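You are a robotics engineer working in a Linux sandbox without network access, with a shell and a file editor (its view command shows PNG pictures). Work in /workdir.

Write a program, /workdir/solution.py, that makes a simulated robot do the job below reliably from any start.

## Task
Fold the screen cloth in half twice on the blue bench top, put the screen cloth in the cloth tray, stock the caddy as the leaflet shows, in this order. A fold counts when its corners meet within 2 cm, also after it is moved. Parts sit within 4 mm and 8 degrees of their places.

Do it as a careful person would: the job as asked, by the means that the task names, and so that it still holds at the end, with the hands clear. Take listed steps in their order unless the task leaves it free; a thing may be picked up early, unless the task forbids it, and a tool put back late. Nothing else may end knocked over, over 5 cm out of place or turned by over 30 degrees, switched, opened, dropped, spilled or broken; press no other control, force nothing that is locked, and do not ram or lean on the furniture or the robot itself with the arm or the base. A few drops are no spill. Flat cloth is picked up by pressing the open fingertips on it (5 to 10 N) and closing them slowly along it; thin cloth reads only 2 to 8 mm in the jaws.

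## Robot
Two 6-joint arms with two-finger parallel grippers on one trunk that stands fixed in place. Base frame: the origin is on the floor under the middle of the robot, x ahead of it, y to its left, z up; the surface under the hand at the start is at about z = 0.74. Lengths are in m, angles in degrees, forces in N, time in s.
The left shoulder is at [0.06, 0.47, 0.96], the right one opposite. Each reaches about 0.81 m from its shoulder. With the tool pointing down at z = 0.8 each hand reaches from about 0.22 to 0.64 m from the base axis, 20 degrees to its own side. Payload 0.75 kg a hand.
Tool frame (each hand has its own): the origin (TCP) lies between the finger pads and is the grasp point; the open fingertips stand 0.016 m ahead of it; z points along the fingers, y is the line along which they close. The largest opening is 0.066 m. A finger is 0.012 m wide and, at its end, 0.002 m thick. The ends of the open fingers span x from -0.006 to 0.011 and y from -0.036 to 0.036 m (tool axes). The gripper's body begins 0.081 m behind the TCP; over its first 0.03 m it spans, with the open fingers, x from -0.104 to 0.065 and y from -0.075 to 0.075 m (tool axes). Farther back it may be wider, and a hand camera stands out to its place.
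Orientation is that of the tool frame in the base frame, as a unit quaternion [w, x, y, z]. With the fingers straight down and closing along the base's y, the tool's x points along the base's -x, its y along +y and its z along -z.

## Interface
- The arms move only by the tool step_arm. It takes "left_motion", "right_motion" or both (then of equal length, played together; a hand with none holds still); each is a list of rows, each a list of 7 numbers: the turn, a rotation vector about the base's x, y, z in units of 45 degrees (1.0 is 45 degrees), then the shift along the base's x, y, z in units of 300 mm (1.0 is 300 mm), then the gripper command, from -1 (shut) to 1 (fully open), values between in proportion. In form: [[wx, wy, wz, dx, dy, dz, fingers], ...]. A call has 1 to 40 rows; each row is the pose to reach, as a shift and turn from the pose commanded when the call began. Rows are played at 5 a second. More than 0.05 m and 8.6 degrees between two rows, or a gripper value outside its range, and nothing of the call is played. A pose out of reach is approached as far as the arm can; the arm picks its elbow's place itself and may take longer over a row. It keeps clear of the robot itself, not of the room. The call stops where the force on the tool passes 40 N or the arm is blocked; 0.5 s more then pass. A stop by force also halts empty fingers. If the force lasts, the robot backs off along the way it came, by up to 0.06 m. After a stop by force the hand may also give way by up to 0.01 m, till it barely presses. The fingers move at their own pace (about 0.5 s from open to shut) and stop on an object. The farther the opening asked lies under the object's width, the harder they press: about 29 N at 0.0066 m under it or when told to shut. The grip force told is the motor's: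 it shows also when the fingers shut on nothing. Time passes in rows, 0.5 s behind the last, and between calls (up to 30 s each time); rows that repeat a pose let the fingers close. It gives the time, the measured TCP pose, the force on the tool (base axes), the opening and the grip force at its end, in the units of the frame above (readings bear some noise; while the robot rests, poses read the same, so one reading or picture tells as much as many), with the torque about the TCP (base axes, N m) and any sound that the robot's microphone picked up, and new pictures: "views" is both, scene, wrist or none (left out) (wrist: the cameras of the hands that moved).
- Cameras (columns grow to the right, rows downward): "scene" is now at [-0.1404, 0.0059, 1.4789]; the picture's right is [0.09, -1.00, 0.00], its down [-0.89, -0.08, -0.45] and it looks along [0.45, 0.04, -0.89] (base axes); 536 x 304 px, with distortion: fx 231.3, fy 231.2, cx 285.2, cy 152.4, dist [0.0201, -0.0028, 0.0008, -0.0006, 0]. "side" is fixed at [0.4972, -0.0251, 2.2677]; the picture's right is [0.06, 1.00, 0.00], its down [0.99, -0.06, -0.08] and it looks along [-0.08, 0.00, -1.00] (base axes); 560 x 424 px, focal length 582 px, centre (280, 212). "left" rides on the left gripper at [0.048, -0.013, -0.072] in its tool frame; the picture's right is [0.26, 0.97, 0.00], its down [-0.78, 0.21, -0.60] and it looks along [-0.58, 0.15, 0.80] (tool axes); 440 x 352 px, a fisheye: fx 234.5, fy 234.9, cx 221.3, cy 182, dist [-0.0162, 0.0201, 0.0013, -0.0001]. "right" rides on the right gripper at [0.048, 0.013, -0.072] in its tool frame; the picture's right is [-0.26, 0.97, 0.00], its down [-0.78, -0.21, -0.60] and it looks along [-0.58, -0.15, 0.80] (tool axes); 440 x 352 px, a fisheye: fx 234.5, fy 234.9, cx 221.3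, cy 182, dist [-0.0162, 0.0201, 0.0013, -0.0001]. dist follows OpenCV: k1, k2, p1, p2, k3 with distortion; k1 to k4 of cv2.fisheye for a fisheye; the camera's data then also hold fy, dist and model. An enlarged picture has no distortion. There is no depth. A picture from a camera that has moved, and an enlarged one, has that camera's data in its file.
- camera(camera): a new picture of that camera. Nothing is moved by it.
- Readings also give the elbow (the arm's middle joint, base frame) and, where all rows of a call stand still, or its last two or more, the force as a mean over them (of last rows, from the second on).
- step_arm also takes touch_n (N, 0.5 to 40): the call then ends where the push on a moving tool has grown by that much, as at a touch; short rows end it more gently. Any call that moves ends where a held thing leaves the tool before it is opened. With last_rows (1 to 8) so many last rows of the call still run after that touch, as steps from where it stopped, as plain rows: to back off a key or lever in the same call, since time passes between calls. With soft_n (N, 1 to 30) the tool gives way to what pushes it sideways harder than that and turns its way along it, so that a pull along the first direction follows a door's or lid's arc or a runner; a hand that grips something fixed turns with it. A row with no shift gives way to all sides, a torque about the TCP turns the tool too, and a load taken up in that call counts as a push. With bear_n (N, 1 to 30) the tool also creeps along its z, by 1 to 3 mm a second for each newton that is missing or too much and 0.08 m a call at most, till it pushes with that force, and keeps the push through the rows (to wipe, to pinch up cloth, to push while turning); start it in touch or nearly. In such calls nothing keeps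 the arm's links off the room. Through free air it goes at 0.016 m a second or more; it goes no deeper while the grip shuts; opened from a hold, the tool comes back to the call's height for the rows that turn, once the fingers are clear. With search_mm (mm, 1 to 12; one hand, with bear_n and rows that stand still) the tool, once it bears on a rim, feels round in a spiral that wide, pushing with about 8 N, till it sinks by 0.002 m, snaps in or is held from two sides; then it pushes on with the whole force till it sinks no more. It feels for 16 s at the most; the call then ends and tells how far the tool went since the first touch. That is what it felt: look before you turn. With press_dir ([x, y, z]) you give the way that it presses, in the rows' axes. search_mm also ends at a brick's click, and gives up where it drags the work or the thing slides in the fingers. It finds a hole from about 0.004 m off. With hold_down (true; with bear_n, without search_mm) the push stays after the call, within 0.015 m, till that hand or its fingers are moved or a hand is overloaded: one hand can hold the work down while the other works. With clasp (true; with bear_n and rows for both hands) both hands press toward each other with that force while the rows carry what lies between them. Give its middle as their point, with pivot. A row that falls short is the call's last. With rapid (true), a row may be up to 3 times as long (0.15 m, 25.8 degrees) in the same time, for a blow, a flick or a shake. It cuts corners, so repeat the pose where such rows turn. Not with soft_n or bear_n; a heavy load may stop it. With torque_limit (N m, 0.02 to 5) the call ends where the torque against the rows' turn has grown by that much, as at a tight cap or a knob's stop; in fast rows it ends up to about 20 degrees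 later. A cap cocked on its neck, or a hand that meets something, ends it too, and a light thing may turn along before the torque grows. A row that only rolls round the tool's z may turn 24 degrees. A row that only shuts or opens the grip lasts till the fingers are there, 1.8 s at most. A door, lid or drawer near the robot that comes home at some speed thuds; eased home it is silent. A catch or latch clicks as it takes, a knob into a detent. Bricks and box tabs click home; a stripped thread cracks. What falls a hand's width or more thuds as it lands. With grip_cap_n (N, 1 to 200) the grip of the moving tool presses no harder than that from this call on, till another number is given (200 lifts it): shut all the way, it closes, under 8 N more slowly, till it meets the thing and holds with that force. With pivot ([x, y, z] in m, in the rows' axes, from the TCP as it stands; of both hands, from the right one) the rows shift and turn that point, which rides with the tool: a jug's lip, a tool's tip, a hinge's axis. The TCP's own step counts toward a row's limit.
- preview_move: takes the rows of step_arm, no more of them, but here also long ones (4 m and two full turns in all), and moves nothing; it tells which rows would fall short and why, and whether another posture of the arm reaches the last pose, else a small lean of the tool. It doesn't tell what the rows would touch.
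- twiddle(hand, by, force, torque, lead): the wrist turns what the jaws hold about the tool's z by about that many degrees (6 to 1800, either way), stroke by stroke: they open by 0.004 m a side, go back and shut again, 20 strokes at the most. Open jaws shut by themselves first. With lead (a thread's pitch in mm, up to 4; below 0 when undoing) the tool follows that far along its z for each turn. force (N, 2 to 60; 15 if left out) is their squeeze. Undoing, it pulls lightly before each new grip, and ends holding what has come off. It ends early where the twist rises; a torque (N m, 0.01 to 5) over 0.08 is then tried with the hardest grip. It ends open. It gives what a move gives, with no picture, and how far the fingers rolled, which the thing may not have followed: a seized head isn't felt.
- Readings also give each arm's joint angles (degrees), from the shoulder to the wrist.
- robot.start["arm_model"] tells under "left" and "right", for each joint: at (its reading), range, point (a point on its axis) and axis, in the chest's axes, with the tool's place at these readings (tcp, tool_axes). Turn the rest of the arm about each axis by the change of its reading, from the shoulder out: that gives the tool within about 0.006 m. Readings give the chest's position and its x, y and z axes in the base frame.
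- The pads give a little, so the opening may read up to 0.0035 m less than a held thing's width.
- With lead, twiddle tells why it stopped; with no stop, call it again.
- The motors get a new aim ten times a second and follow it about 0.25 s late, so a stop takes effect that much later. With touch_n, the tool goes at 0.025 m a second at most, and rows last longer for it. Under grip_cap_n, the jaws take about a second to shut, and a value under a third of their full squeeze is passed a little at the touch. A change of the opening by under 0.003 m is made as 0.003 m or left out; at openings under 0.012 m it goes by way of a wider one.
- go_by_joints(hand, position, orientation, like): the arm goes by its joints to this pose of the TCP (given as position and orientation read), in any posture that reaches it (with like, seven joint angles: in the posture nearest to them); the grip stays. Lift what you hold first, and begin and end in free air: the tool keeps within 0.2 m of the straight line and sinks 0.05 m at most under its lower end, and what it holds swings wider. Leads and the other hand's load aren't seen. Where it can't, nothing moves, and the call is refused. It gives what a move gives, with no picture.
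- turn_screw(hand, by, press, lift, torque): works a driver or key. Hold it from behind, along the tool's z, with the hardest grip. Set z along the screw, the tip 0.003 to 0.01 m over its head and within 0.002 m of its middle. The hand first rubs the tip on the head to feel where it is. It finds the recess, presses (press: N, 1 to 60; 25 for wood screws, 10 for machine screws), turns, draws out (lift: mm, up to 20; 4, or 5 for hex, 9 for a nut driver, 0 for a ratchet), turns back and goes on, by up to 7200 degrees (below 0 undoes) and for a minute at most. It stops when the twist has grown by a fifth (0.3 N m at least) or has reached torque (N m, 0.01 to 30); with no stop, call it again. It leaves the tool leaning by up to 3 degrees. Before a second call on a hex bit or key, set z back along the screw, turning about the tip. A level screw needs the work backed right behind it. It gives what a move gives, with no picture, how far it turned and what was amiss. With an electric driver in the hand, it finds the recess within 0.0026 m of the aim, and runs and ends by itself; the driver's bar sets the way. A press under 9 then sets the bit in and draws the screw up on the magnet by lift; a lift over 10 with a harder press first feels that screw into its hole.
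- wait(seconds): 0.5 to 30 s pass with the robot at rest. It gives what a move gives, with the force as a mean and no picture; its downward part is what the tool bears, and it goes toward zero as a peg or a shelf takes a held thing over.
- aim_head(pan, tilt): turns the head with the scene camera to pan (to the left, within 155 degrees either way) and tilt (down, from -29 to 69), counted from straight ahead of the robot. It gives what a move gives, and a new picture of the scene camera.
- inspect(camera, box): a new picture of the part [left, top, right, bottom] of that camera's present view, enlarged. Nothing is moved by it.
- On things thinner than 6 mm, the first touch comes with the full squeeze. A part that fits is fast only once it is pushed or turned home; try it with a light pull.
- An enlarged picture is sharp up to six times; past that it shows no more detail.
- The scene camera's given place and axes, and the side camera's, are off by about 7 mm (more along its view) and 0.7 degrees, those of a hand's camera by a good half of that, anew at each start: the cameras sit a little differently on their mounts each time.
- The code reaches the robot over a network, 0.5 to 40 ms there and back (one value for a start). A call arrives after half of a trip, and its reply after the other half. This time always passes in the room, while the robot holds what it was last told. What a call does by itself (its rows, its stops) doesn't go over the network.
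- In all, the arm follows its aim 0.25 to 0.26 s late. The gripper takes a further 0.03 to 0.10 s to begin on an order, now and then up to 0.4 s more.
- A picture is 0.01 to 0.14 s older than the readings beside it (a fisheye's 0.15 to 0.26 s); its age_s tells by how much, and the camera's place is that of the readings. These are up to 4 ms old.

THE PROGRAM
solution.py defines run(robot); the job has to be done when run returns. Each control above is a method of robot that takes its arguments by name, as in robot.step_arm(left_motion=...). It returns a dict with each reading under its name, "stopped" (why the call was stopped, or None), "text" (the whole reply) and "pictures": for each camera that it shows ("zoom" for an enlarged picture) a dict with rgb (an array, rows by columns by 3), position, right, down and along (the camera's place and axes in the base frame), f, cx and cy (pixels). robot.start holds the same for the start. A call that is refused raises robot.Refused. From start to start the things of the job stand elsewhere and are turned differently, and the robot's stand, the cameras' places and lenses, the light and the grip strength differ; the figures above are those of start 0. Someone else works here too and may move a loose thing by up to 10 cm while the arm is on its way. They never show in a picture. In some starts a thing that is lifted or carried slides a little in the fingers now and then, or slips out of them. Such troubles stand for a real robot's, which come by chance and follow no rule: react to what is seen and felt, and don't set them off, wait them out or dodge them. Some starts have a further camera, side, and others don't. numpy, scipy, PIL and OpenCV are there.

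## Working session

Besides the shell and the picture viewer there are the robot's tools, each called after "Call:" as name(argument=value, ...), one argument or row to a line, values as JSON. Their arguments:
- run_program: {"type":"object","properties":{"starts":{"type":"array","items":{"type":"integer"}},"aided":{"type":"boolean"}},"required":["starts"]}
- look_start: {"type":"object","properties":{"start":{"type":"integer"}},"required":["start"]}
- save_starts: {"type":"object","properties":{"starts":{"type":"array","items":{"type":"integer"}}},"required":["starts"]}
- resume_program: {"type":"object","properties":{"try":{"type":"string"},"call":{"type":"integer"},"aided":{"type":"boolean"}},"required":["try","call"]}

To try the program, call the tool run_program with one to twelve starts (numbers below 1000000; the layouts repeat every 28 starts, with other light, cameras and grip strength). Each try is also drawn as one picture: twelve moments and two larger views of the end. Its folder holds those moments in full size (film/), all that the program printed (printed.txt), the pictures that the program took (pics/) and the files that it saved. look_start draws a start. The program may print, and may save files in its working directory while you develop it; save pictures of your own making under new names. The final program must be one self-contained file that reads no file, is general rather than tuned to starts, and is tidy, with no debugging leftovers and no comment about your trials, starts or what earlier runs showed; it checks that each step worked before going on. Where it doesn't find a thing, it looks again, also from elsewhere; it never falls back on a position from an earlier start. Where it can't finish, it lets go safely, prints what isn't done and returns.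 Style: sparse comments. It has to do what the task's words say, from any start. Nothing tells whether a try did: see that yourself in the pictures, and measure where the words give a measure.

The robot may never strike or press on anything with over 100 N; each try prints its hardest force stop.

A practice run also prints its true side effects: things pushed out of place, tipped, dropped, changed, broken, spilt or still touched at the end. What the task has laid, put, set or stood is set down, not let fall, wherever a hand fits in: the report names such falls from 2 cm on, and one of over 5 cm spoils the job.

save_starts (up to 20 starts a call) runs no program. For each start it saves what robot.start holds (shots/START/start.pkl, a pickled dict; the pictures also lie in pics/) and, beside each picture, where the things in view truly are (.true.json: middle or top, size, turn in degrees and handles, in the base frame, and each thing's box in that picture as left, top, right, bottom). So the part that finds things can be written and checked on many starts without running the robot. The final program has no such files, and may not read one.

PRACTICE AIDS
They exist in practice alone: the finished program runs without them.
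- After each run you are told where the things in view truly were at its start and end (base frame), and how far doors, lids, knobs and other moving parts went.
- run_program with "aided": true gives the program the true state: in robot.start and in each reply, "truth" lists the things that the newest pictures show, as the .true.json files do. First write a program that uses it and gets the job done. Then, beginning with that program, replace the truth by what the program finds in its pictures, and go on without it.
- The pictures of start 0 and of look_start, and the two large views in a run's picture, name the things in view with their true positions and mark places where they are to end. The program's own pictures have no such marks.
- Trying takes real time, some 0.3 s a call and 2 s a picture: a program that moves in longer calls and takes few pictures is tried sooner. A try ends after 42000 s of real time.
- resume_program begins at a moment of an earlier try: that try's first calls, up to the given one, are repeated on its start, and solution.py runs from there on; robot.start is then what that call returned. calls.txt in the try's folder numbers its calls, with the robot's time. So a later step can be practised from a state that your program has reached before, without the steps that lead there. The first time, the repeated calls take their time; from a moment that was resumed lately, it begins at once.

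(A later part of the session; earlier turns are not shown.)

```bash
cd /workdir; cat src/c_room.py src/c_see.py src/c_things.py
```

```text
def block(low, high, step=0.016):
    sides = [np.linspace(a, b, int(np.ceil((b - a) / step)) + 1) for a, b in zip(low, high)]
    return np.stack(np.meshgrid(*sides), -1).reshape(-1, 3)


FINGER = np.array([[TIP, 0.006, 0.002], [-0.007, 0.013, 0.012], [-0.027, 0.020, 0.022], [-0.037, 0.024, 0.026],
                   [-0.050, 0.030, 0.028], [-0.075, 0.022, 0.028]])
BODY = {hand: np.vstack([block([-0.022, -0.077, -0.074], [0.022, 0.077, -0.074]),
                         block([-0.037, -0.077, -0.094], [0.033, 0.077, -0.094]),
                         block([0.041, y - 0.014, -0.097], [0.069, y + 0.014, -0.069], 0.028),
                         block([-0.115, -0.022, -0.14], [-0.06, 0.022, -0.097], 0.028),
                         *[at(0.037 * toward(np.arange(0, 360, 45)), z) for z in (-0.12, -0.15, -0.18)]])
        for hand, y in zip(HANDS, (-0.016, 0.016))}


def finger_points(side, gap):
    levels = np.arange(TIP, -0.076, -0.0113)
    wide, thick = (np.interp(-levels, -FINGER[:, 0], FINGER[:, k]) for k in (1, 2))
    return np.vstack([np.c_[PAD_X + x * wide, side * (gap / 2 + y * thick), levels]
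                      for x, y in ((-1, 0.2), (-1, 1), (0, 1), (1, 1), (1, 0.2))])


def hand_points(hand, gap):
    """Points on the hand's outside, in its tool frame."""
    return np.vstack([finger_points(-1, gap), finger_points(1, gap), BODY[hand]])


class Solid:
    """An upright box with rounded corners; without sides it is a cylinder."""

    def __init__(self, centre, top, sides=(0, 0), radius=0.0, angle=0.0):
        self.centre, self.top, self.angle = np.array(centre[:2], float), top, angle
        self.half, self.radius = np.array(sides) / 2, radius

    def distance(self, points):
        out = np.abs(spun(points[..., :2] - self.centre, -self.angle)) - self.half
        beside = norm(np.maximum(out, 0)) + np.minimum(out.max(-1), 0) - self.radius
        above = points[..., 2] - self.top
        return np.hypot(np.maximum(beside, 0), np.maximum(above, 0)) + np.minimum(np.maximum(beside, above), 0)


TRUNK = Solid((0, 0), 0.84, (0.36, 1.4))


def clearance(points, solids):
    return min([0.1] + [solid.distance(points).min() for solid in solids])


def swept(hand, poses, gap):
    points = hand_points(hand, gap)
    return np.vstack([points @ axes(pose).T + pose[:3] for pose in poses])


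FINGER_RIM = np.array([[0.0108, 0.0068, 0.005], [0.0082, 0.0005, TIP], [-0.0023, 0.0, TIP], [-0.0062, 0.001, 0.005]])


def find_tips(views):
    """The outer corners of the two open fingertips: tool points and their pixels."""
    view = views[-1]
    (p, R), (c, C) = view.read_tool, view.given
    light = blur(np.log(np.max([v.rgb.max(2) for v in views], axis=0) + 20), 0.7)
    shifts = np.stack(np.meshgrid(*[np.arange(-24, 24.1, 0.5)] * 2), -1).reshape(-1, 2)
    tips, pixels = [], []
    for side in (-1, 1):
        rim = (FINGER_RIM + [0, view.gap / 2, 0]) * [1, side, 1]
        rim_pixels = view.centre + view.f * view.bend((p + rim @ R.T - c) @ C)
        score = 0
        for a, b in zip(rim_pixels[:-1], rim_pixels[1:]):
            out = left_of(unit(b - a)) * -np.sign(cross2(b - a, rim_pixels.mean(0) - a))
            line = np.linspace(a, b, 10)[1:-1] + shifts[:, None]
            score = score + np.minimum(sample(light, line + 1.2 * out) - sample(light, line - 1.2 * out), 0.8).mean(1)
        if score.max() < 0.8:
            return None
        tips.append(rim[1])
        pixels.append(rim_pixels[1] + shifts[score.argmax()])
    return np.array(tips), np.array(pixels)


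def yellow(rgb):
    r, g, b = np.moveaxis(rgb, -1, 0)
    return (g - b > 0.2 * g + 12) & (g > 0.64 * r) & (g < 1.08 * r) & (r > 0.42 * np.percentile(r, 97))


def blue(rgb):
    r, g, b = np.moveaxis(rgb, -1, 0)
    return (b - r > 0.3 * b + 6) & (b > 1.1 * g) & (g > 1.1 * r)


def pale(rgb):
    return (np.ptp(rgb, axis=-1) < 0.22 * rgb.max(-1)) & (rgb.max(-1) > 0.45 * np.percentile(rgb.max(-1), 97))


def largest(mask):
    count, labels, stats, _ = cv2.connectedComponentsWithStats(mask.astype(np.uint8))
    return labels == 1 + stats[1:, cv2.CC_STAT_AREA].argmax() if count > 1 else np.zeros_like(mask, bool)


def cloth_rim(view, ground=blue):
    """Pixels where the cloth borders on what it lies on, and their outward directions."""
    rgb = blur(view.rgb, 0.8)
    contours = cv2.findContours(yellow(rgb).astype(np.uint8), cv2.RETR_EXTERNAL, cv2.CHAIN_APPROX_NONE)[0]
    if not contours:
        return np.zeros((0, 2)), np.zeros((0, 2))
    least = max(map(cv2.contourArea, contours)) / 12
    rims = [gaussian_filter1d(c[:, 0].astype(float), 1.5, axis=0, mode="wrap") for c in contours if cv2.contourArea(c) >= least]
    rim = np.vstack(rims)
    out = left_of(unit(np.vstack([np.roll(r, -3, 0) - np.roll(r, 3, 0) for r in rims])))
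    steps = np.arange(-4, 4.1, 0.25)
    across = sample(rgb[..., 0] - rgb[..., 2], rim[:, None] + out[:, None] * steps[:, None])
    inner, outer = across[:, :4].mean(1, keepdims=True), across[:, -4:].mean(1, keepdims=True)
    share = np.clip((across - outer) / np.maximum(inner - outer, 1), 0, 1).mean(1)
    good = (sample(ground(rgb).astype(np.float32), rim + 4 * out) > 0.9) & view.shows(rim, 6)
    return (rim + out * (8.25 * share - 4.125)[:, None])[good], out[good]


def rim_on_bench(view, pixels, out):
    points = view.ground(pixels, CLOTH_Z)
    along = unit(view.ground(pixels + left_of(out), CLOTH_Z) - points)
    normals = left_of(along)
    return points, normals * np.sign((normals * (view.ground(pixels + out, CLOTH_Z) - points)).sum(1))[:, None]


def match_rim(rig, view, scene):
    """Ties a hand camera to the scene camera by the cloth's rim; False if they do not agree."""
    calibration = rig.calibration
    scene_pixels, scene_out = cloth_rim(scene)
    pixels, out = cloth_rim(view)
    if min(len(pixels), len(scene_pixels)) < 60:
        return False
    known, known_normals = rim_on_bench(calibration.place(scene), scene_pixels, scene_out)
    keep = np.linspace(0, len(pixels) - 1, 60).astype(int)
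    pixels, out = pixels[keep], out[keep]
    tree = cKDTree(np.c_[known, 0.04 * known_normals])
    before = calibration.x.copy(), list(calibration.terms)
    for reach, spread in ((0.06, 0.02), (0.025, 0.008), (0.012, 0.003)):
        points, normals = rim_on_bench(calibration.place(view), pixels, out)
        distance, nearest = tree.query(np.c_[points, 0.04 * normals])
        good = distance < reach
        if good.sum() < 20:
            calibration.x, calibration.terms = before
            return False
        calibration.terms = list(before[1])
        calibration.add_shared(view, pixels[good], scene, scene_pixels[nearest[good]], CLOTH_Z, spread,
                               known_normals[nearest[good]])
        calibration.solve(2)
    calibration.place(scene)
    return True


def quad_corners(points, normals):
    """Corners, anticlockwise, of the square rim, of which one side may be hidden; None if more is."""
    if len(points) < 40:
        return None
    outs = toward(np.degrees(np.angle(np.exp(4j * np.radians(bearing(normals))).sum())) / 4 + np.array([0, 90, 180, 270]))
    sides = [points[normals @ out > 0.85] for out in outs]
    sides = [side[np.abs(side @ out - np.median(side @ out)) < 0.02] if len(side) else side for side, out in zip(sides, outs)]
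    seen = [len(side) > 8 and np.ptp(side @ left_of(out)) > 0.1 for side, out in zip(sides, outs)]
    if sum(seen) < 3:
        return None
    sides = [sides[k] if seen[k] else sides[k - 2] + outs[k] * (CLOTH_SIDE - 0.002) for k in range(4)]
    corners = []
    for pair in ((0, 1), (1, 2), (2, 3), (3, 0)):
        corner = sum(outs[k] * np.median(sides[k] @ outs[k]) for k in pair)
        for _ in range(2):
            lines = []
            for k in pair:
                far = norm(sides[k] - corner)
                near = sides[k][far <= max(0.07, far.min() + 0.06, np.sort(far)[5])].astype(np.float32)
                dx, dy, x, y = cv2.fitLine(near, cv2.DIST_L1, 0, 1e-4, 1e-3)[:, 0]
                lines.append(([-dy, dx], dx * y - dy * x))
            corner = np.linalg.lstsq(*map(np.array, zip(*lines)), rcond=None)[0]
        corners.append(corner)
    return np.array(corners, float)


# Log red over green, log blue over green, log brightness over the bench's; then their spreads.
SHADES = {"bench": (-0.41, 0.33, -0.1, 0.11, 0.1, 0.45), "black": (0.0, 0.03, -0.9, 0.08, 0.08, 0.33),
          "grey": (-0.04, 0.06, -0.35, 0.08, 0.08, 0.45), "white": (-0.02, 0.0, 0.25, 0.08, 0.07, 0.42),
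          "teal": (-1.05, 0.05, -0.2, 0.3, 0.1, 0.6), "green": (-0.76, -0.42, -0.4, 0.2, 0.2, 0.6),
          "orange": (0.6, -0.85, 0.1, 0.13, 0.25, 0.6), "pink": (0.38, 0.18, 0.1, 0.13, 0.09, 0.55),
          "purple": (0.32, 0.7, -0.2, 0.17, 0.17, 0.6), "red": (0.95, 0.1, -0.1, 0.25, 0.14, 0.6)}
BENCH_TONE = np.array([-0.39, 0.325, 0])
CADDY_TOP = BENCH + 0.0288
HOLE_FLOOR = BENCH + 0.005
RING = 0.0045


def unhidden(view):
    """The pixels that neither the robot's plate nor the fingers cover."""
    grid = np.stack(np.meshgrid(*[np.arange(4, n + 4, 8) for n in view.size]), -1)
    behind = view.ground(grid, TRUNK.top)[..., 0] if view.p[2] > TRUNK.top else np.ones(grid.shape[:2])
    mask = (cv2.resize(behind, None, fx=8, fy=8)[:view.size[1], :view.size[0]] > TRUNK.half[0] + 0.005).astype(np.uint8)
    if view.owner != "scene":
        p, R = view.tool
        for side in (-1, 1):
            points = finger_points(side, view.gap)
            for level in np.arange(TIP, -0.04, -0.0113):
                pixels = view.pixel(p + points[np.abs(points[:, 2] - level + 0.006) < 0.008] @ R.T)
                cv2.fillConvexPoly(mask, cv2.convexHull(np.clip(pixels, -4000, 4000).astype(np.int32)), 0)
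    return grown(mask, -2).astype(np.float32)


def likeness(view, shade):
    """How well each pixel shows a shade, from 0 to 1; "any" tells which pixels count.

    The bench is the colour standard, and it tints what lies in shadow.
    """
    if not view.likeness:
        r, g, b = np.moveaxis(np.log(blur(view.rgb, 0.6) + 12), -1, 0)
        seen = np.stack([r - g, b - g, np.maximum(np.maximum(r, g), b)], -1)
        bench = (np.abs(seen[..., :2] - BENCH_TONE[:2]) < 0.2).all(-1)
        seen -= np.median(seen[bench], axis=0) - BENCH_TONE if bench.mean() > 0.03 else [0, 0, np.log(135)]
        view.likeness["any"] = unhidden(view)
        for name, s in SHADES.items():
            off = seen - s[:3]
            if name != "bench":
                tint = np.clip(off @ BENCH_TONE / (BENCH_TONE @ BENCH_TONE), 0, np.clip(0.15 - 0.5 * off[..., 2], 0, 0.4))
                off -= tint[..., None] * BENCH_TONE
            far = ((off / s[3:]) ** 2).sum(-1)
            view.likeness[name] = np.exp(-far ** 1.5 / 6).astype(np.float32) * view.likeness["any"]
    return view.likeness[shade]


def facing(eye, axis):
    """Axes of a round thing: toward the eye, sideways, along it."""
    side = unit(np.cross(axis, eye))
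    return np.stack([np.cross(side, axis), side, np.broadcast_to(axis, side.shape)], -2)


class Part:
    """A round thing: its hole in the caddy, where it is held, and its outline as height, radius, shade; all in mm."""

    def __init__(self, name, hole, hold, *outline):
        self.name, self.hole, self.hold, self.shade = name, np.array(hole) / 1000, hold / 1000, outline[0][2]
        self.levels, self.radii = np.array([point[:2] for point in outline]).T / 1000
        self.shades = [point[2] for point in outline]
        self.height, self.radius = self.levels[-1], self.radii[0]
        self.ring = self.radius + 0.0015 + RING / 2
        self.bands = []
        for k in range(1, len(outline)):
            if k == 1 or self.shades[k] != self.shades[k - 1]:
                self.bands.append((self.shades[k], []))
            (r0, r1), (z0, z1) = self.radii[k - 1:k + 1], self.levels[k - 1:k + 1]
            count = int(np.hypot(r1 - r0, z1 - z0) / 0.014) + 1
            for share in (np.arange(count) + 0.5) / count:
                r, z = r0 + (r1 - r0) * share, z0 + (z1 - z0) * share
                for c, s in toward(np.array([-52, 0, 52] + [130, -130] * int(r1 == 0))):
                    self.bands[-1][1].append((r * c, r * s, z, (z1 - z0) * c * r / count, (r0 - r1) * r / count))
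        for side in (-1, 1):
            self.bands.append(("bench", [(0, side * (self.radius + 0.005), z, 1e-4, 5e-5) for z in np.linspace(0.1, 0.9, 4) * self.height]))
        self.bands.append(("bench", [(self.radius + 0.006, 0, 0, 1e-4, 1e-4), (-max(self.radii[-2], 0.01) - 0.006, 0, self.height, 1e-4, 1e-4)]))

    def width(self, z):
        return 2 * np.interp(z, self.levels, self.radii)

    def evidence(self, views, feet, axis=UP):
        """How well the pictures bear out that the part is there, from 0 to 1; every band has to fit."""
        eyes = [unit(view.p - feet - axis * self.height / 2) for view in views]
        frames = [facing(eye, axis) for eye in eyes]
        total = weights = 0
        for shade, marks in self.bands:
            marks, fit, seen, area = np.array(marks), 0, 0, 1e-9
            for view, eye, frame in zip(views, eyes, frames):
                pixels = view.pixel(feet[..., None, :] + marks[:, :3] @ frame)
                shown = np.maximum((frame[..., ::2, :] * eye[..., None, :]).sum(-1) @ marks[:, 3:].T, 0)
                fit = fit + (sample(likeness(view, shade), pixels) * shown).sum(-1)
                seen = seen + (sample(likeness(view, "any"), pixels) * shown).sum(-1)
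                area = area + shown.sum(-1)
            least = 0.25 if shade == "bench" else 0.04
            total = total + np.sqrt(area) * np.log(least + (1 - least) * (fit + 0.02 * area) / (seen + 0.1 * area))
            weights = weights + np.sqrt(area)
        return np.exp(total / weights)

    def edges(self, eye, foot, axis):
        """The visible edges: points from the foot, ways out of the shade and along the edge, and the shades."""
        frame = facing(eye - foot, axis)
        eye = frame @ (eye - foot)
        found, hidden_below = [], 2
        for k in range(1, len(self.levels)):
            (r0, r1), (z0, z1), shade = self.radii[k - 1:k + 1], self.levels[k - 1:k + 1], self.shades[k]
            hidden = (r0 + (r1 - r0) / (z1 - z0 + 1e-6) * (eye[2] - z0)) / eye[0]
            if z1 - z0 > 0.005 and abs(hidden) < 0.8:
                for z in np.arange(z0 + 0.002, z1, 0.004):
                    for c, s in toward(np.degrees(np.arccos(hidden)) * np.array([-1, 1])):
                        found.append((shade, [c * self.width(z) / 2, s * self.width(z) / 2, z], [c, s, 0], [(r1 - r0) * c, (r1 - r0) * s, z1 - z0]))
            for c, s in toward(np.arange(0, 360, 7.5 if k == 1 else 15)) if r0 > 0.006 else ():
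                if c > hidden + max(0.35, 0.004 / eye[0]) and (c < hidden_below or shade != self.shades[k - 1]):
                    found.append((shade, [r0 * c, r0 * s, z0], unit([(r0 - r1) * c, (r0 - r1) * s, z0 - z1]), [-s, c, 0]))
            hidden_below = hidden
        shades, *vectors = map(np.array, zip(*found))
        sight = vectors[0][:, None] + (eye - vectors[0])[:, None] * np.linspace(0.02, 0.6, 30)[:, None]
        free = ((norm(sight[..., :2]) > self.width(sight[..., 2]) / 2 - 0.0005) | (sight[..., 2] > self.height)).all(1)
        return *(v[free] @ frame for v in vectors), shades[free]

    def opening(self, play):
        return self.width(self.hold - 0.008) + play

    def solids(self, foot):
        """The standing part as a stack of cylinders."""
        steps = [k for k in range(len(self.levels) - 1) if self.radii[k] > self.radii[k + 1:].max() + 0.0015]
        return [Solid(foot, foot[2] + (self.levels[k] + self.levels[k + 1]) / 2, radius=self.radii[k:].max()) for k in steps]


# In the leaflet's order.
PARTS = [
    Part("screen spray", (-28.9, 31), 66, (0, 16, "teal"), (43, 16, "teal"), (66, 16, "white"), (78.5, 16, "teal"),
         (81.5, 11, "teal"), (93, 11, "white"), (93, 7, "white"), (108, 7, "white"), (108, 0, "white")),
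    Part("solvent bottle", (-88.2, 31), 58, (0, 19, "white"), (38.5, 19, "white"), (61, 19, "black"), (69, 19, "white"),
         (80, 10, "white"), (92.5, 10, "black"), (92.5, 5, "black"), (106, 2, "black"), (106, 0, "black")),
    Part("air blower", (86.65, 31), 46, (0, 22, "orange"), (44, 22, "orange"), (55, 19.2, "orange"), (64, 13, "orange"),
         (69, 7.5, "orange"), (108, 2, "black"), (108, 0, "black")),
    Part("finger cot tube", (25.4, 31), 58, (0, 14.5, "grey"), (32, 14.5, "grey"), (54.6, 14.5, "white"), (60, 14.5, "grey"),
         (70, 15, "black"), (70, 0, "black")),
    Part("sticker tub", (86.65, -34.5), 50, (0, 17.5, "pink"), (49.4, 17.5, "pink"), (58, 18, "white"), (58, 0, "white")),
    Part("inspection torch", (25.4, -34.5), 78, (0, 11.5, "purple"), (64.5, 11.5, "purple"), (72, 14, "purple"), (84, 14, "black"),
         (84, 11, "black"), (84, 0, "grey")),
    Part("lens brush", (-28.9, -34.5), 47, (0, 10.5, "red"), (49.6, 10.5, "red"), (52, 7.5, "red"), (62, 6.5, "any"),
         (80, 9, "black"), (80, 0, "black")),
    Part("swab tube", (-88.2, -34.5), 72, (0, 13, "green"), (41, 13, "green"), (64, 13, "white"), (74, 13, "green"),
         (86, 13.5, "white"), (86, 0, "white"))]


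def climb(score, start, steps, rounds=3):
    """The best place near a start, by grids that get finer."""
    grid = np.stack(np.meshgrid(*[np.arange(-2, 3)] * len(steps)), -1).reshape(-1, len(steps))
    for k in range(rounds):
        places = start + grid * steps / 2 ** k
        scores = score(places)
        start = places[scores.argmax()]
    return start, scores.max()


def find_standing(part, views, low, high, solids=()):
    """The likeliest foot of a standing part between two corners and beside some solids, and how sure that is."""
    def score(xy):
        return part.evidence(views, at(xy, BENCH))
    places = block([*low, BENCH], [*high, BENCH], 0.005)
    for solid in solids:
        places = places[solid.distance(places + 0.02 * UP) > 0.005]
    best = places[np.argsort(-score(places))[:5], :2]
    xy, sure = max((climb(score, xy, [0.003] * 2) for xy in best), key=lambda found: found[1])
    return at(xy, BENCH), sure


def fit_edges(view, place, freedoms, outs, alongs, shades, reaches):
    """Moves a model, place(change), till its edges lie on the picture's; a change of 1 is a likely one."""
    change, tones = np.zeros(freedoms), np.log(blur(view.rgb, 0.8) + 30)
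    for reach in reaches:
        points = place(change)
        pixels, scale = view.pixel(points), view.f[0] / norm(points - view.p).mean()
        normals = left_of(unit(view.pixel(points + 0.001 * unit(alongs)) - pixels))
        normals *= np.sign((normals * (view.pixel(points + 0.001 * outs) - pixels)).sum(1))[:, None]
        steps, half = np.arange(-reach * scale - 0.5, reach * scale + 0.6, 0.25), max(1.5, 0.0008 * scale)
        line = pixels[:, None] + normals[:, None] * steps[:, None]

        def drop(image, by):
            return sample(image, line - by * normals[:, None]) - sample(image, line + by * normals[:, None])
        fits = sum(drop(likeness(view, shade), half) * (shades == shade)[:, None] for shade in set(shades))
        response = np.sqrt(np.maximum(fits, 0)) * norm(drop(tones, 0.7)) * (sample(likeness(view, "any"), line + half * normals[:, None]) > 0.9)
        best = response.argmax(1)
        good = (fits[np.arange(len(best)), best] > 0.15) & (response.max(1) > 0.03) & (best > 0) & (best < len(steps) - 1)
        found, noise = line[np.arange(len(best)), best], max(0.4, 0.15 * reach * scale)

        def miss(x):
            d = ((view.pixel(place(x)) - found) * normals).sum(1)[good] / noise
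            return np.r_[0.5 * np.sign(d) * np.sqrt(np.log1p(d * d)), x]
        change = least_squares(miss, change, method="lm").x
    return change, good & (np.abs(((view.pixel(place(change)) - found) * normals).sum(1)) < 2 * noise)


def fit_part(part, view, foot, axis, ways, turns, reaches, above=-1.0):
    """The part's foot and axis by its edges, and the share of them found; it may shift along ways and turn about its hold."""
    edges = part.edges(view.p, foot, axis)
    points, outs, alongs, shades = (column[edges[0] @ axis > above] for column in edges)
    ways, turns, hold = np.reshape(ways, (-1, 3)), np.reshape(turns, (-1, 3)), axis * part.hold

    def place(change, points=points):
        return foot + hold + change[:len(ways)] @ ways + (points - hold) @ turn(change[len(ways):] @ turns).T
    change, found = fit_edges(view, place, len(ways) + len(turns), outs, alongs, shades, reaches)
    foot, top = place(change, np.array([[0, 0, 0], axis]))
    return foot, top - foot, found.mean()


def fit_caddy(view, caddy, reaches):
    """The middles of the holes by the edges of their rings, and the share of each ring found."""
    holes = at(caddy[:2] + spun([part.hole for part in PARTS], caddy[2]), CADDY_TOP)
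    ways, middle = at(toward(np.arange(0, 360, 15)), 0), holes.mean(0)
    rows = [(hole + way * (part.ring + side * RING / 2), side * way, np.cross(UP, way), part.shade)
            for hole, part in zip(holes, PARTS) for way in ways for side in (-1, 1)]
    points, outs, alongs, shades = map(np.array, zip(*rows))

    def place(change, points=points):
        return middle + change[:3] * [0.006, 0.006, 0.003] + (points - middle) @ turn(change[3:] * np.radians([0.8, 0.8, 3])).T
    change, found = fit_edges(view, place, 6, outs, alongs, shades, reaches)
    return place(change, holes), found.reshape(len(PARTS), -1).mean(1)


def plan_view(image, view, low, high, z, step):
    """A picture redrawn on a level, rows along x and columns along y."""
    xy = np.stack(np.meshgrid(*[np.arange(a, b, step) for a, b in zip(low, high)], indexing="ij"), -1)
    return sample(image, view.pixel(at(xy, z))), xy


def find_caddy(views, low, high, step=0.002):
    """The caddy's middle and angle by its coloured rings, and how sure that is."""
    offsets = np.arange(-17, 18) * step
    distance, rings = np.hypot(*np.meshgrid(offsets, offsets)), []
    for part in PARTS:
        plans, xy = zip(*[plan_view(likeness(view, part.shade), view, low, high, CADDY_TOP, step) for view in views])
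        on, off = np.abs(distance - part.ring) < 0.002, np.abs(np.abs(distance - part.ring) - 0.006) < 0.002
        rings.append(blur(np.maximum(cv2.filter2D(np.mean(plans, axis=0), -1, on / on.sum() - off / off.sum()), 0), 0.8))

    def score(places):
        return np.mean([sample(ring, ((places[:, :2] + spun(part.hole, places[:, 2]) - low) / step)[:, ::-1])
                        for part, ring in zip(PARTS, rings)], axis=0)
    angles = np.arange(0, 360, 1.5)
    places = np.vstack([np.c_[xy[0].reshape(-1, 2)[ring.argmax()] - spun(part.hole, angles), angles] for part, ring in zip(PARTS, rings)])
    return climb(score, places[score(places).argmax()], [0.002, 0.002, 1.0], 4)


def fit_standing(part, view, foot):
    foot, _, share = fit_part(part, view, foot, UP, np.diag([0.004, 0.004, 0.002]), [], (0.005, 0.0025, 0.0015))
    return foot, share
```

```bash
cd /workdir; cat src/d_bench.py src/e_parts.py src/g_run.py
```

```text
PARK = {"left": np.array([0.35, 0.52, 1.04, 0, 0, 0]), "right": np.array([0.32, -0.6, 1.04, 0, 0, 0])}
LOOKOUTS = np.array([[0.27, -0.3, 1.0, 0, -5, 0], [0.33, -0.52, 1.0, 60, 0, 0], [0.36, -0.1, 1.0, -70, 0, 0]])
RIGHT_SIDE = np.array([[0.17, -0.66], [0.74, 0.14]])
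LEFT_SIDE = np.array([[0.17, 0.05], [0.72, 0.74]])
TRAY_SIDE, TRAY_TOP = 0.22, BENCH + 0.025


class Frame:
    """Plane axes: u at an angle from the base's x, v to its left."""

    def __init__(self, origin, angle):
        self.origin, self.angle = np.array(origin[:2], float), angle
        self.u = toward(angle)
        self.v = left_of(self.u)

    def xy(self, s, t=0.0):
        return self.origin + np.multiply.outer(s, self.u) + np.multiply.outer(t, self.v)

    def local(self, xy):
        return spun(np.asarray(xy)[..., :2] - self.origin, -self.angle)


def between(a, b, share):
    return Frame(a.origin + (b.origin - a.origin) * share, a.angle + (b.angle - a.angle) * share)


def area(low, high, z=BENCH):
    return block([*low, z], [*high, z], 9)


def around(xy, half):
    return area(xy - half, xy + half)


def go(rig, paths, gaps=None, **options):
    if not rig.move(paths, gaps, **options):
        raise Failed("an arm was held up on its way")


def park(rig, *hands):
    paths = {}
    for hand in hands:
        pose = rig.pose(hand)
        paths[hand] = [raised(pose, max(0, BENCH + 0.21 - pose[2])), PARK[hand]]
    go(rig, paths, pace=0.04)


def find_tray(view, step=0.002):
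    pale = sum(likeness(view, shade) for shade in ("white", "grey")) + yellow(view.rgb)
    plan, xy = plan_view(pale.astype(np.float32), view, *LEFT_SIDE, TRAY_TOP - 0.008, step)
    for outline in cv2.findContours(grown(grown(plan > 0.3, 2), -2).astype(np.uint8), cv2.RETR_EXTERNAL, cv2.CHAIN_APPROX_SIMPLE)[0]:
        middle, sides, angle = cv2.minAreaRect(outline)
        if (np.abs(np.array(sides) * step - TRAY_SIDE - 0.012) < 0.022).all() and cv2.contourArea(outline) > 0.88 * np.prod(sides):
            return Frame(LEFT_SIDE[0] + np.array(middle[::-1]) * step, (45 - angle) % 90 - 45)
    return None


def find_edge(view):
    """From which x on the bench top is seen."""
    plan, xy = plan_view(likeness(view, "bench"), view, (0.17, LEFT_SIDE[0, 1]), (0.4, 0.55), BENCH, 0.002)
    return xy[((plan > 0.2).mean(1) > 0.3).argmax(), 0, 0]


def caddy_at(place):
    return Solid(place[:2], CADDY_TOP, (0.24, 0.125), angle=place[2])


class Backdrop:
    """The large things at the back of the bench, which lean away from their outline in a scene picture."""

    def __init__(self, view):
        free = likeness(view, "bench") + yellow(view.rgb)
        plan, xy = plan_view(free.astype(np.float32), view, (0.56, -0.2), (0.8, 0.2), BENCH, 0.004)
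        self.outline = cKDTree(np.vstack([xy[grown(grown(plan < 0.1, -8), 8)], [9, 9]]))

    def distance(self, points):
        return self.outline.query(points[..., :2], distance_upper_bound=0.1)[0] + 0.5 * (points[..., 2] - BENCH) - 0.006


class Bench:
    """Where the things were last seen; parts holds the feet of those that stand on the bench."""

    def __init__(self, rig):
        self.rig, self.parts, self.seated, self.caddy, self.tray, self.edge = rig, {}, [], None, None, None

    def hole(self, part):
        return at(self.caddy[:2] + spun(part.hole, self.caddy[2]), HOLE_FLOOR)

    def solids(self, but=()):
        tray = Solid(self.tray.origin, TRAY_TOP, (TRAY_SIDE, TRAY_SIDE), angle=self.tray.angle)
        feet = [(part, foot) for part, foot in self.parts.items() if part not in but] + [(part, self.hole(part)) for part in self.seated]
        return [TRUNK, caddy_at(self.caddy), tray] + [solid for part, foot in feet for solid in part.solids(foot)]

    def see_tray(self):
        for pan in (0, 25):
            self.rig.aim_head(pan, 50)
            view = self.rig.zoom(area(*LEFT_SIDE))
            self.tray, self.edge = find_tray(view), find_edge(view)
            note("tray", self, view)
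            if self.tray is not None:
                return self.rig.aim_head(0, 50)
        raise Failed("the cloth tray is not to be seen")

    def survey(self, held=None):
        """Finds the caddy and the standing parts, from more sides as long as one is missing."""
        park(self.rig, "right")
        self.rig.aim_head(0, 50)
        views, wanted = [self.rig.zoom(area(*RIGHT_SIDE, BENCH + 0.04))], [part for part in PARTS if part not in self.seated + [held]]
        for pose in LOOKOUTS:
            go(self.rig, {"right": pose}, rest=2, pace=0.04)
            views.append(self.rig.wrist("right"))
            self.caddy, sure = find_caddy(views, *RIGHT_SIDE)
            found = {part: find_standing(part, views, *RIGHT_SIDE, self.solids(PARTS)) for part in wanted}
            self.parts = {part: foot for part, (foot, evidence) in found.items() if evidence > 0.4}
            note("parts", self, sure, found, views)
            if sure > 0.1 - 0.008 * len(self.seated) and len(self.parts) == len(wanted):
                return

    def is_disturbed(self, view):
        """Whether a hand camera sees a standing part away from its place."""
        found = [(find_standing(part, [view], foot[:2] - 0.11, foot[:2] + 0.11, self.solids([part])), foot) for part, foot in self.parts.items()]
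        note("others", " ".join("%.2f/%.0f" % (sure, 1000 * norm(now - foot)) for (now, sure), foot in found))
        return any(sure > 0.6 and norm(now - foot) > 0.03 for (now, sure), foot in found)


def see_cloth(rig):
    """An enlarged picture of the cloth."""
    for pan in (0, 20, -20):
        rig.aim_head(pan, 50)
        whole = rig.scene()
        plan, xy = plan_view(yellow(whole.rgb).astype(np.float32), whole, (0.17, -0.4), (0.8, 0.5), BENCH, 0.005)
        points = xy[largest(plan > 0.5)]
        if len(points) > 400:
            return rig.zoom(area(points.min(0) - 0.04, points.max(0) + 0.04))
    raise Failed("the screen cloth is not to be seen")


def corners_in(rig, view):
    """The spread cloth's corners: far left, near left, near right, far right."""
    corners = quad_corners(*rim_on_bench(rig.calibration.place(view), *cloth_rim(view)))
    if corners is None:
        raise Failed("the screen cloth does not lie spread out")
    return corners


def has_moved(rig, before, now):
    """Whether the cloth's rim, as far as it is seen now, has left its place."""
    (known, known_normals), (points, normals) = (rim_on_bench(rig.calibration.place(view), *cloth_rim(view)) for view in (before, now))
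    return len(points) > 40 and np.mean(cKDTree(np.c_[known, 0.02 * known_normals]).query(np.c_[points, 0.02 * normals])[0] > 0.008) > 0.3


def calibrate(rig, hand, side):
    """Ties a hand to the scene camera by looking at the cloth from four sides."""
    arm = rig.arms[hand]
    for _ in range(3):
        scene, views = see_cloth(rig), []
        middle = corners_in(rig, scene).mean(0)
        for back, aside, z, twist, tilt, roll in ((0.01, 0.19, 0.92, -10, 0, 0), (0.12, 0.16, 0.99, -25, 10, 8),
                                                  (0.13, 0.1, 0.91, 30, 0, -8), (0.19, -0.04, 0.96, -15, 12, 0)):
            out = np.array([max(0.27, middle[0] - back), middle[1] + side * aside]) - arm.shoulder[:2]
            xy = arm.shoulder[:2] + unit(out) * min(norm(out), 0.55)
            go(rig, {hand: np.r_[xy, z, bearing(middle - xy) + side * twist, tilt, side * roll]}, rest=2, pace=0.04)
            views.append(rig.wrist(hand))
        park(rig, hand)
        tips = find_tips(views)
        if tips is not None and not has_moved(rig, scene, rig.zoom(around(middle, 0.25))):
            rig.calibration.add_tips(views[-1], *tips)
            if sum(match_rim(rig, view, scene) for view in views) >= 3:
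                return
    raise Failed(f"the {hand} hand's camera does not agree with the head's")


TRAVEL = BENCH + 0.148
GRIP = 20
TILTS, HEADINGS = np.meshgrid(np.arange(-15, 46, 5.0), np.arange(-160, 161, 10.0), indexing="ij")


def holding(part, foot, heading, tilt):
    return np.r_[foot + UP * part.hold - axes([0, 0, 0, heading, tilt, 0])[:, 0] * PAD_X, heading, tilt, 0]


def postures(bench, part, foot, play):
    """For each tilt, the best pose for holding a standing part, and its merit: its clearance, less tolls."""
    arm = bench.rig.arms["right"]
    angles = np.c_[arm.outward(foot) + HEADINGS.ravel(), -TILTS.ravel()]
    R = Rotation.from_euler("ZY", angles, degrees=True).as_matrix() * [-1, 1, -1]
    tcp = foot + UP * part.hold - R[..., 0] * PAD_X
    points = tcp[:, None] + hand_points("right", part.opening(play)) @ R.transpose(0, 2, 1)
    room = np.full(len(R), 0.012)
    for solid in bench.solids([part]) + [Solid((0, 0), BENCH, (9, 9)), Solid(arm.shoulder, 1.1, radius=0.1)]:
        if solid.distance(at(foot, BENCH)) < 0.16:
            room = np.minimum(room, solid.distance(points).min(1))
    toll = np.zeros(len(R))
    for lift in (0, 0.11):
        wrist = tcp + UP * lift - R[..., 2] * arm.hand_length - arm.shoulder
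        out = unit(wrist[:, :2])
        droop = np.arctan2(wrist[:, 2], norm(wrist[:, :2])) - np.arccos(np.minimum(norm(wrist) / 0.605, 1))
        forward = (R[:, :2, 2] * out).sum(1)
        straight, bent_up = forward * np.cos(droop) + R[:, 2, 2] * np.sin(droop), R[:, 2, 2] * np.cos(droop) - forward * np.sin(droop)
        toll = np.max([toll, norm(wrist) - Arm.REACH + 0.004, 0.17 - norm(wrist[:, :2]), 0.3 * (straight - 0.94), 0.1 * (bent_up + 0.1)], axis=0)
    merit = (room - 2 * toll).reshape(TILTS.shape) - 3e-6 * TILTS ** 2 - 1.2e-7 * HEADINGS ** 2
    return [holding(part, foot, arm.outward(foot) + HEADINGS[0, k], tilt) for k, tilt in zip(merit.argmax(1), TILTS[:, 0])], merit.max(1)


def travel(rig, goal, height, gaps=None):
    """Leads the right hand straight up to a height, and along it till it is over a pose."""
    go(rig, {"right": [raised(pose, max(0, height - pose[2])) for pose in (rig.pose("right"), goal)]}, gaps, rest=2)


def release(rig, gap):
    rig.grip({"right": gap}, rows=2, rest=1, grip_cap_n=200)
    pose = rig.pose("right")
    go(rig, {"right": raised(pose, max(0.005, TRAVEL - pose[2]))}, pace=0.015, rest=2)


def free_spot(bench, part, near, needed=None):
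    """A place to stand a part, near a point and clear of the needed points."""
    spots = block([max(bench.edge + 0.04, 0.27), -0.56, BENCH], [0.58, -0.05, BENCH], 0.015)
    room = [solid.distance(spots) for solid in bench.solids([part])] + [np.full(len(spots), 0.07)]
    if needed is not None:
        room.append(cKDTree(needed[needed[:, 2] < BENCH + part.height + 0.02, :2]).query(spots[:, :2])[0] - 0.01)
    return spots[(np.min(room, axis=0) - 0.03 * norm(spots - near)).argmax()]


class Errand:
    """Taking a part somewhere with the right hand; once it is held, foot and axis place it in the tool's frame."""

    def __init__(self, bench, part):
        self.rig, self.bench, self.part = bench.rig, bench, part
        self.foot = self.axis = self.row = None
        self.rows_tried, self.suspicious = [], True

    def holds(self):
        return self.foot is not None and self.rig.gap("right") > 0.6 * self.part.opening(0)

    def look(self):
        if not self.holds():
            raise Failed(f"the {self.part.name} slipped out of the hand")
        return self.rig.wrist("right")

    def pick(self, goal):
        rig, part = self.rig, self.part
        if part not in self.bench.parts:
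            raise Failed(f"the {part.name} is not to be seen standing")
        near = self.bench.parts[part]
        (poses, here), (_, there) = postures(self.bench, part, near, 0.018), postures(self.bench, part, goal, 0.008)
        tried = sum(0.005 * (np.abs(np.arange(len(here)) - row) < 2) for row in self.rows_tried)
        self.row = (np.minimum(here, there) + 0.3 * (here + there) - tried).argmax()
        self.rows_tried.append(self.row)
        pose = poses[self.row]
        note("---", part.name, pose[3:5], here[self.row] * 1000, there[self.row] * 1000)
        travel(rig, pose, TRAVEL, {"right": part.opening(0.018)})
        view = rig.wrist("right")
        starts = [find_standing(part, [view], near[:2] - 0.02, near[:2] + 0.02)[0], *near + at(block([-0.005] * 2 + [0], [0.005] * 2 + [0], 0.005), 0)]
        foot, share = max((fit_standing(part, view, start) for start in starts), key=lambda fit: fit[1])
        foot = at(foot, BENCH)
        note("stand", part, (foot - near) * 1000, share, part.evidence([view], foot))
        if share < 0.15 or part.evidence([view], foot) < 0.35:
            raise Failed(f"the {part.name} does not stay in its place")
        if self.suspicious and self.bench.is_disturbed(view):
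            self.suspicious = False
            raise Failed(f"the things round the {part.name} do not stay in place")
        pose = holding(part, foot, *pose[3:5])
        go(rig, {"right": [raised(pose, TRAVEL - pose[2] - 0.008), pose]}, pace=0.014)
        foot, share = fit_standing(part, rig.wrist("right"), foot)
        pose = holding(part, foot, *pose[3:5])
        note("down", part, (pose - rig.pose("right"))[:3] * 1000, share)
        if share < 0.2:
            raise Failed(f"the {part.name} is not between the fingers")
        if norm(pose[:3] - rig.pose("right")[:3]) > 0.002:
            go(rig, {"right": pose}, pace=0.004)
        pose = rig.pose("right")
        self.foot, self.axis = (foot - pose[:3]) @ axes(pose) * [1, 0, 1], unit(axes(pose)[2] * [1, 0, 1])
        rig.grip({"right": 0.0}, rows=3, rest=2, grip_cap_n=GRIP)
        note("gap", rig.gap("right") * 1000, rig.reading["right_grip_force"])
        del self.bench.parts[part]

    def seen(self, view, slide=0.0, swing=0.0, above=-1.0):
        """The held part's foot and axis by its edges, and the share of them found; the search may begin slid and swung."""
        p, R = view.tool
        axis = turn([0, np.radians(swing), 0]) @ self.axis
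        foot = self.foot + self.axis * self.part.hold - axis * (self.part.hold + slide)
        foot, axis, share = fit_part(self.part, view, p + R @ foot, R @ axis, R.T * [[0.002], [0.001], [0.0015]],
                                     R.T[:2] * np.radians([[1.0], [2.0]]), (0.004, 0.002, 0.0012), above)
        return (foot - p) @ R, axis @ R, share

    def has_slid(self, view):
        foot, _, share = self.seen(view, above=0.02)
        note("slid", self.part, (foot - self.foot) * 1000, share)
        return norm(foot - self.foot) > 0.003

    def bring(self, goal):
        """Carries the part over a point and sees how it sits in the hand; gives the pose to leave it in, and the picture."""
        poses, merits = postures(self.bench, self.part, goal, 0.008)
        if merits[self.row] < -0.006:
            raise Failed(f"there is no room to leave the {self.part.name}")
        travel(self.rig, poses[self.row], BENCH + 0.125 + self.part.hold)
        view = self.look()
        fits = [self.seen(view, slide, swing) for slide in (0, 0.005, 0.01) for swing in (0, -6, 6)]
        best = max(fits, key=lambda fit: fit[2] + 0.1 * (fit is fits[0]))
        note("held", self.part, (best[0] - self.foot) * 1000, np.degrees(view.tool[1] @ best[1])[:2], " ".join("%.0f" % (100 * f[2]) for f in fits))
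        self.foot, self.axis, _ = best
        return poses[self.row], view

    def upright(self, foot, like):
        """The pose, near another, in which the held part stands upright on a point."""
        R = axes(like)
        lean = np.cross(R @ self.axis, UP)
        R = turn(lean * np.clip(2 - np.radians(3) / (norm(lean) + 1e-9), 0, 1)) @ R
        return pose_of(foot - R @ self.foot, R)

    def see_hole(self, view, reaches):
        """The middle of the part's ring; None if the caddy is not in its place."""
        holes, shares = fit_caddy(view, self.bench.caddy, reaches)
        note("rings", shares * 100)
        if np.sort(shares)[-2] < 0.2 and shares[PARTS.index(self.part)] < 0.45:
            return None
        angle, shift = rigid_fit(np.array([part.hole for part in PARTS]), holes[:, :2])
        self.bench.caddy = np.r_[shift, angle]
        return holes[PARTS.index(self.part)]

    def enter(self, hole, like):
        """Lines the part up and dips it into its hole; gives the pose reached, or None if something was amiss."""
        rig = self.rig
        go(rig, {"right": [self.upright(hole + UP * height, like) for height in (max(0.03, rig.pose("right")[2] - like[2] - 0.045), 0.01)]}, pace=0.015)
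        for height in (0.007, 0.006, None):
            view = self.look()
            hole = self.see_hole(view, (0.004, 0.002, 0.0015))
            if hole is None or self.has_slid(view):
                return None
            off = view.tool[0] + view.tool[1] @ self.foot - hole
            note("over", self.part, off * 1000)
            if norm(off[:2]) < 0.001 or height is None:
                break
            go(rig, {"right": self.upright(hole + UP * height, like)}, pace=0.015)
        pose = self.upright(hole - UP * 0.006, like)
        arrived = rig.move({"right": pose}, pace=0.004) and rig.pose("right")[2] < pose[2] + 0.0025
        note("in", self.part, (rig.pose("right") - pose)[:3] * 1000, rig.reading["right_force"])
        return pose if arrived and not self.has_slid(self.look()) else None

    def insert(self):
        rig, bench, part = self.rig, self.bench, self.part
        self.pick(bench.hole(part))
        for _ in range(5):
            like, view = self.bring(bench.hole(part))
            hole = self.see_hole(view, (0.008, 0.004, 0.002, 0.0015))
            pose = None if hole is None else self.enter(hole, like)
            if hole is None:
                bench.survey(part)
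            elif pose is not None:
                go(rig, {"right": raised(pose, -0.0165)}, pace=0.006)
                note("seat", part, (rig.pose("right") - raised(pose, -0.0165))[:3] * 1000, rig.reading["right_force"])
                self.foot = None
                release(rig, part.opening(0.008))
                view = rig.wrist("right")
                self.see_hole(view, (0.004, 0.002, 0.0015))
                foot, _, share = fit_part(part, view, bench.hole(part), UP, np.diag([0.001, 0.001, 0.003]), [], (0.004, 0.002, 0.0015), 0.03)
                note("left", part, (foot - bench.hole(part)) * 1000, share, part.evidence([view], bench.hole(part)))
                return bench.seated.append(part)
        raise Failed(f"the {part.name} does not go into its hole")

    def set_down(self, spot):
        pose = self.upright(spot, self.bring(spot)[0])
        go(self.rig, {"right": [raised(pose, 0.03), raised(pose, 0.006)]}, pace=0.015)
        self.rig.press({"right": pose}, 3)
        self.foot, self.bench.parts[self.part] = None, spot
        release(self.rig, self.part.opening(0.012))

    def set_aside(self, needed):
        spot = free_spot(self.bench, self.part, self.bench.parts.get(self.part, PARK["right"][:3]), needed)
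        self.pick(spot)
        self.set_down(spot)

    def persist(self, work, *details):
        """Does the work; where it goes wrong, the hand is freed and it begins again with a new look."""
        for last in (False, False, False, True):
            try:
                return work(self, *details)
            except Failed as trouble:
                note("trouble", self.part, trouble)
                if self.holds():
                    self.set_down(free_spot(self.bench, self.part, self.rig.pose("right")[:3]))
                self.foot = None
                release(self.rig, self.part.opening(0.018))
                if last:
                    raise trouble
                self.bench.survey()


def let_go(rig):
    """Lowers what the hands still hold till it rests, opens them and takes them away."""
    for hand in HANDS:
        if rig.arms[hand].order < 0.005 < 5 * rig.gap(hand):
            pose = rig.pose(hand)
            rig.move({hand: raised(pose, min(0, BENCH + 0.03 - pose[2]))}, pace=0.005, touch_n=8)
    rig.grip({hand: max(0.03, min(FULL_GAP, rig.gap(hand) + 0.01)) for hand in HANDS}, rows=3, rest=1, grip_cap_n=200)
    for hand in HANDS:
        pose = rig.pose(hand)
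        rig.move({hand: [raised(pose, max(0, BENCH + 0.21 - pose[2])), PARK[hand]]})


def do_cloth(rig, bench, undone):
    line, span, frame = take_cloth(rig, bench)
    lay_strip(rig, line, span, frame)
    corner = fold_strip(rig, frame)
    note("cloth", frame, "f2")
    flatten(rig, frame, 0.0, corner - [0.007, 0.004], 0.018)
    corner, overhang, _ = even_up(rig, frame, 0.0, corner)
    note("save", "packet", bench, frame, corner, overhang)
    undone.pop(0)
    frame = lay_in_tray(rig, bench, frame, corner)
    note("save", "tray", bench, frame)
    even_up(rig, frame, TRAY_FLOOR, np.array([0.074, 0.068]), 0.6 * overhang)
    park(rig, "left")
    undone.pop(0)


def run(robot):
    rig = Rig(robot)
    bench = Bench(rig)
    undone = ["folding the cloth", "putting it in the tray"] + ["stocking the " + part.name for part in PARTS]
    try:
        park(rig, *HANDS)
        for hand, side in (("right", -1), ("left", 1)):
            calibrate(rig, hand, side)
        bench.see_tray()
        bench.survey()
        park(rig, "right")
        do_cloth(rig, bench, undone)
        bench.survey()
        for part in PARTS:
            Errand(bench, part).persist(Errand.insert)
            undone.pop(0)
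        park(rig, "right")
    except (Failed, robot.Refused) as trouble:
        note("FAILED", trouble)
        print(f"Stopped: {trouble}. Not done: {', '.join(undone)}.")
        let_go(rig)
```

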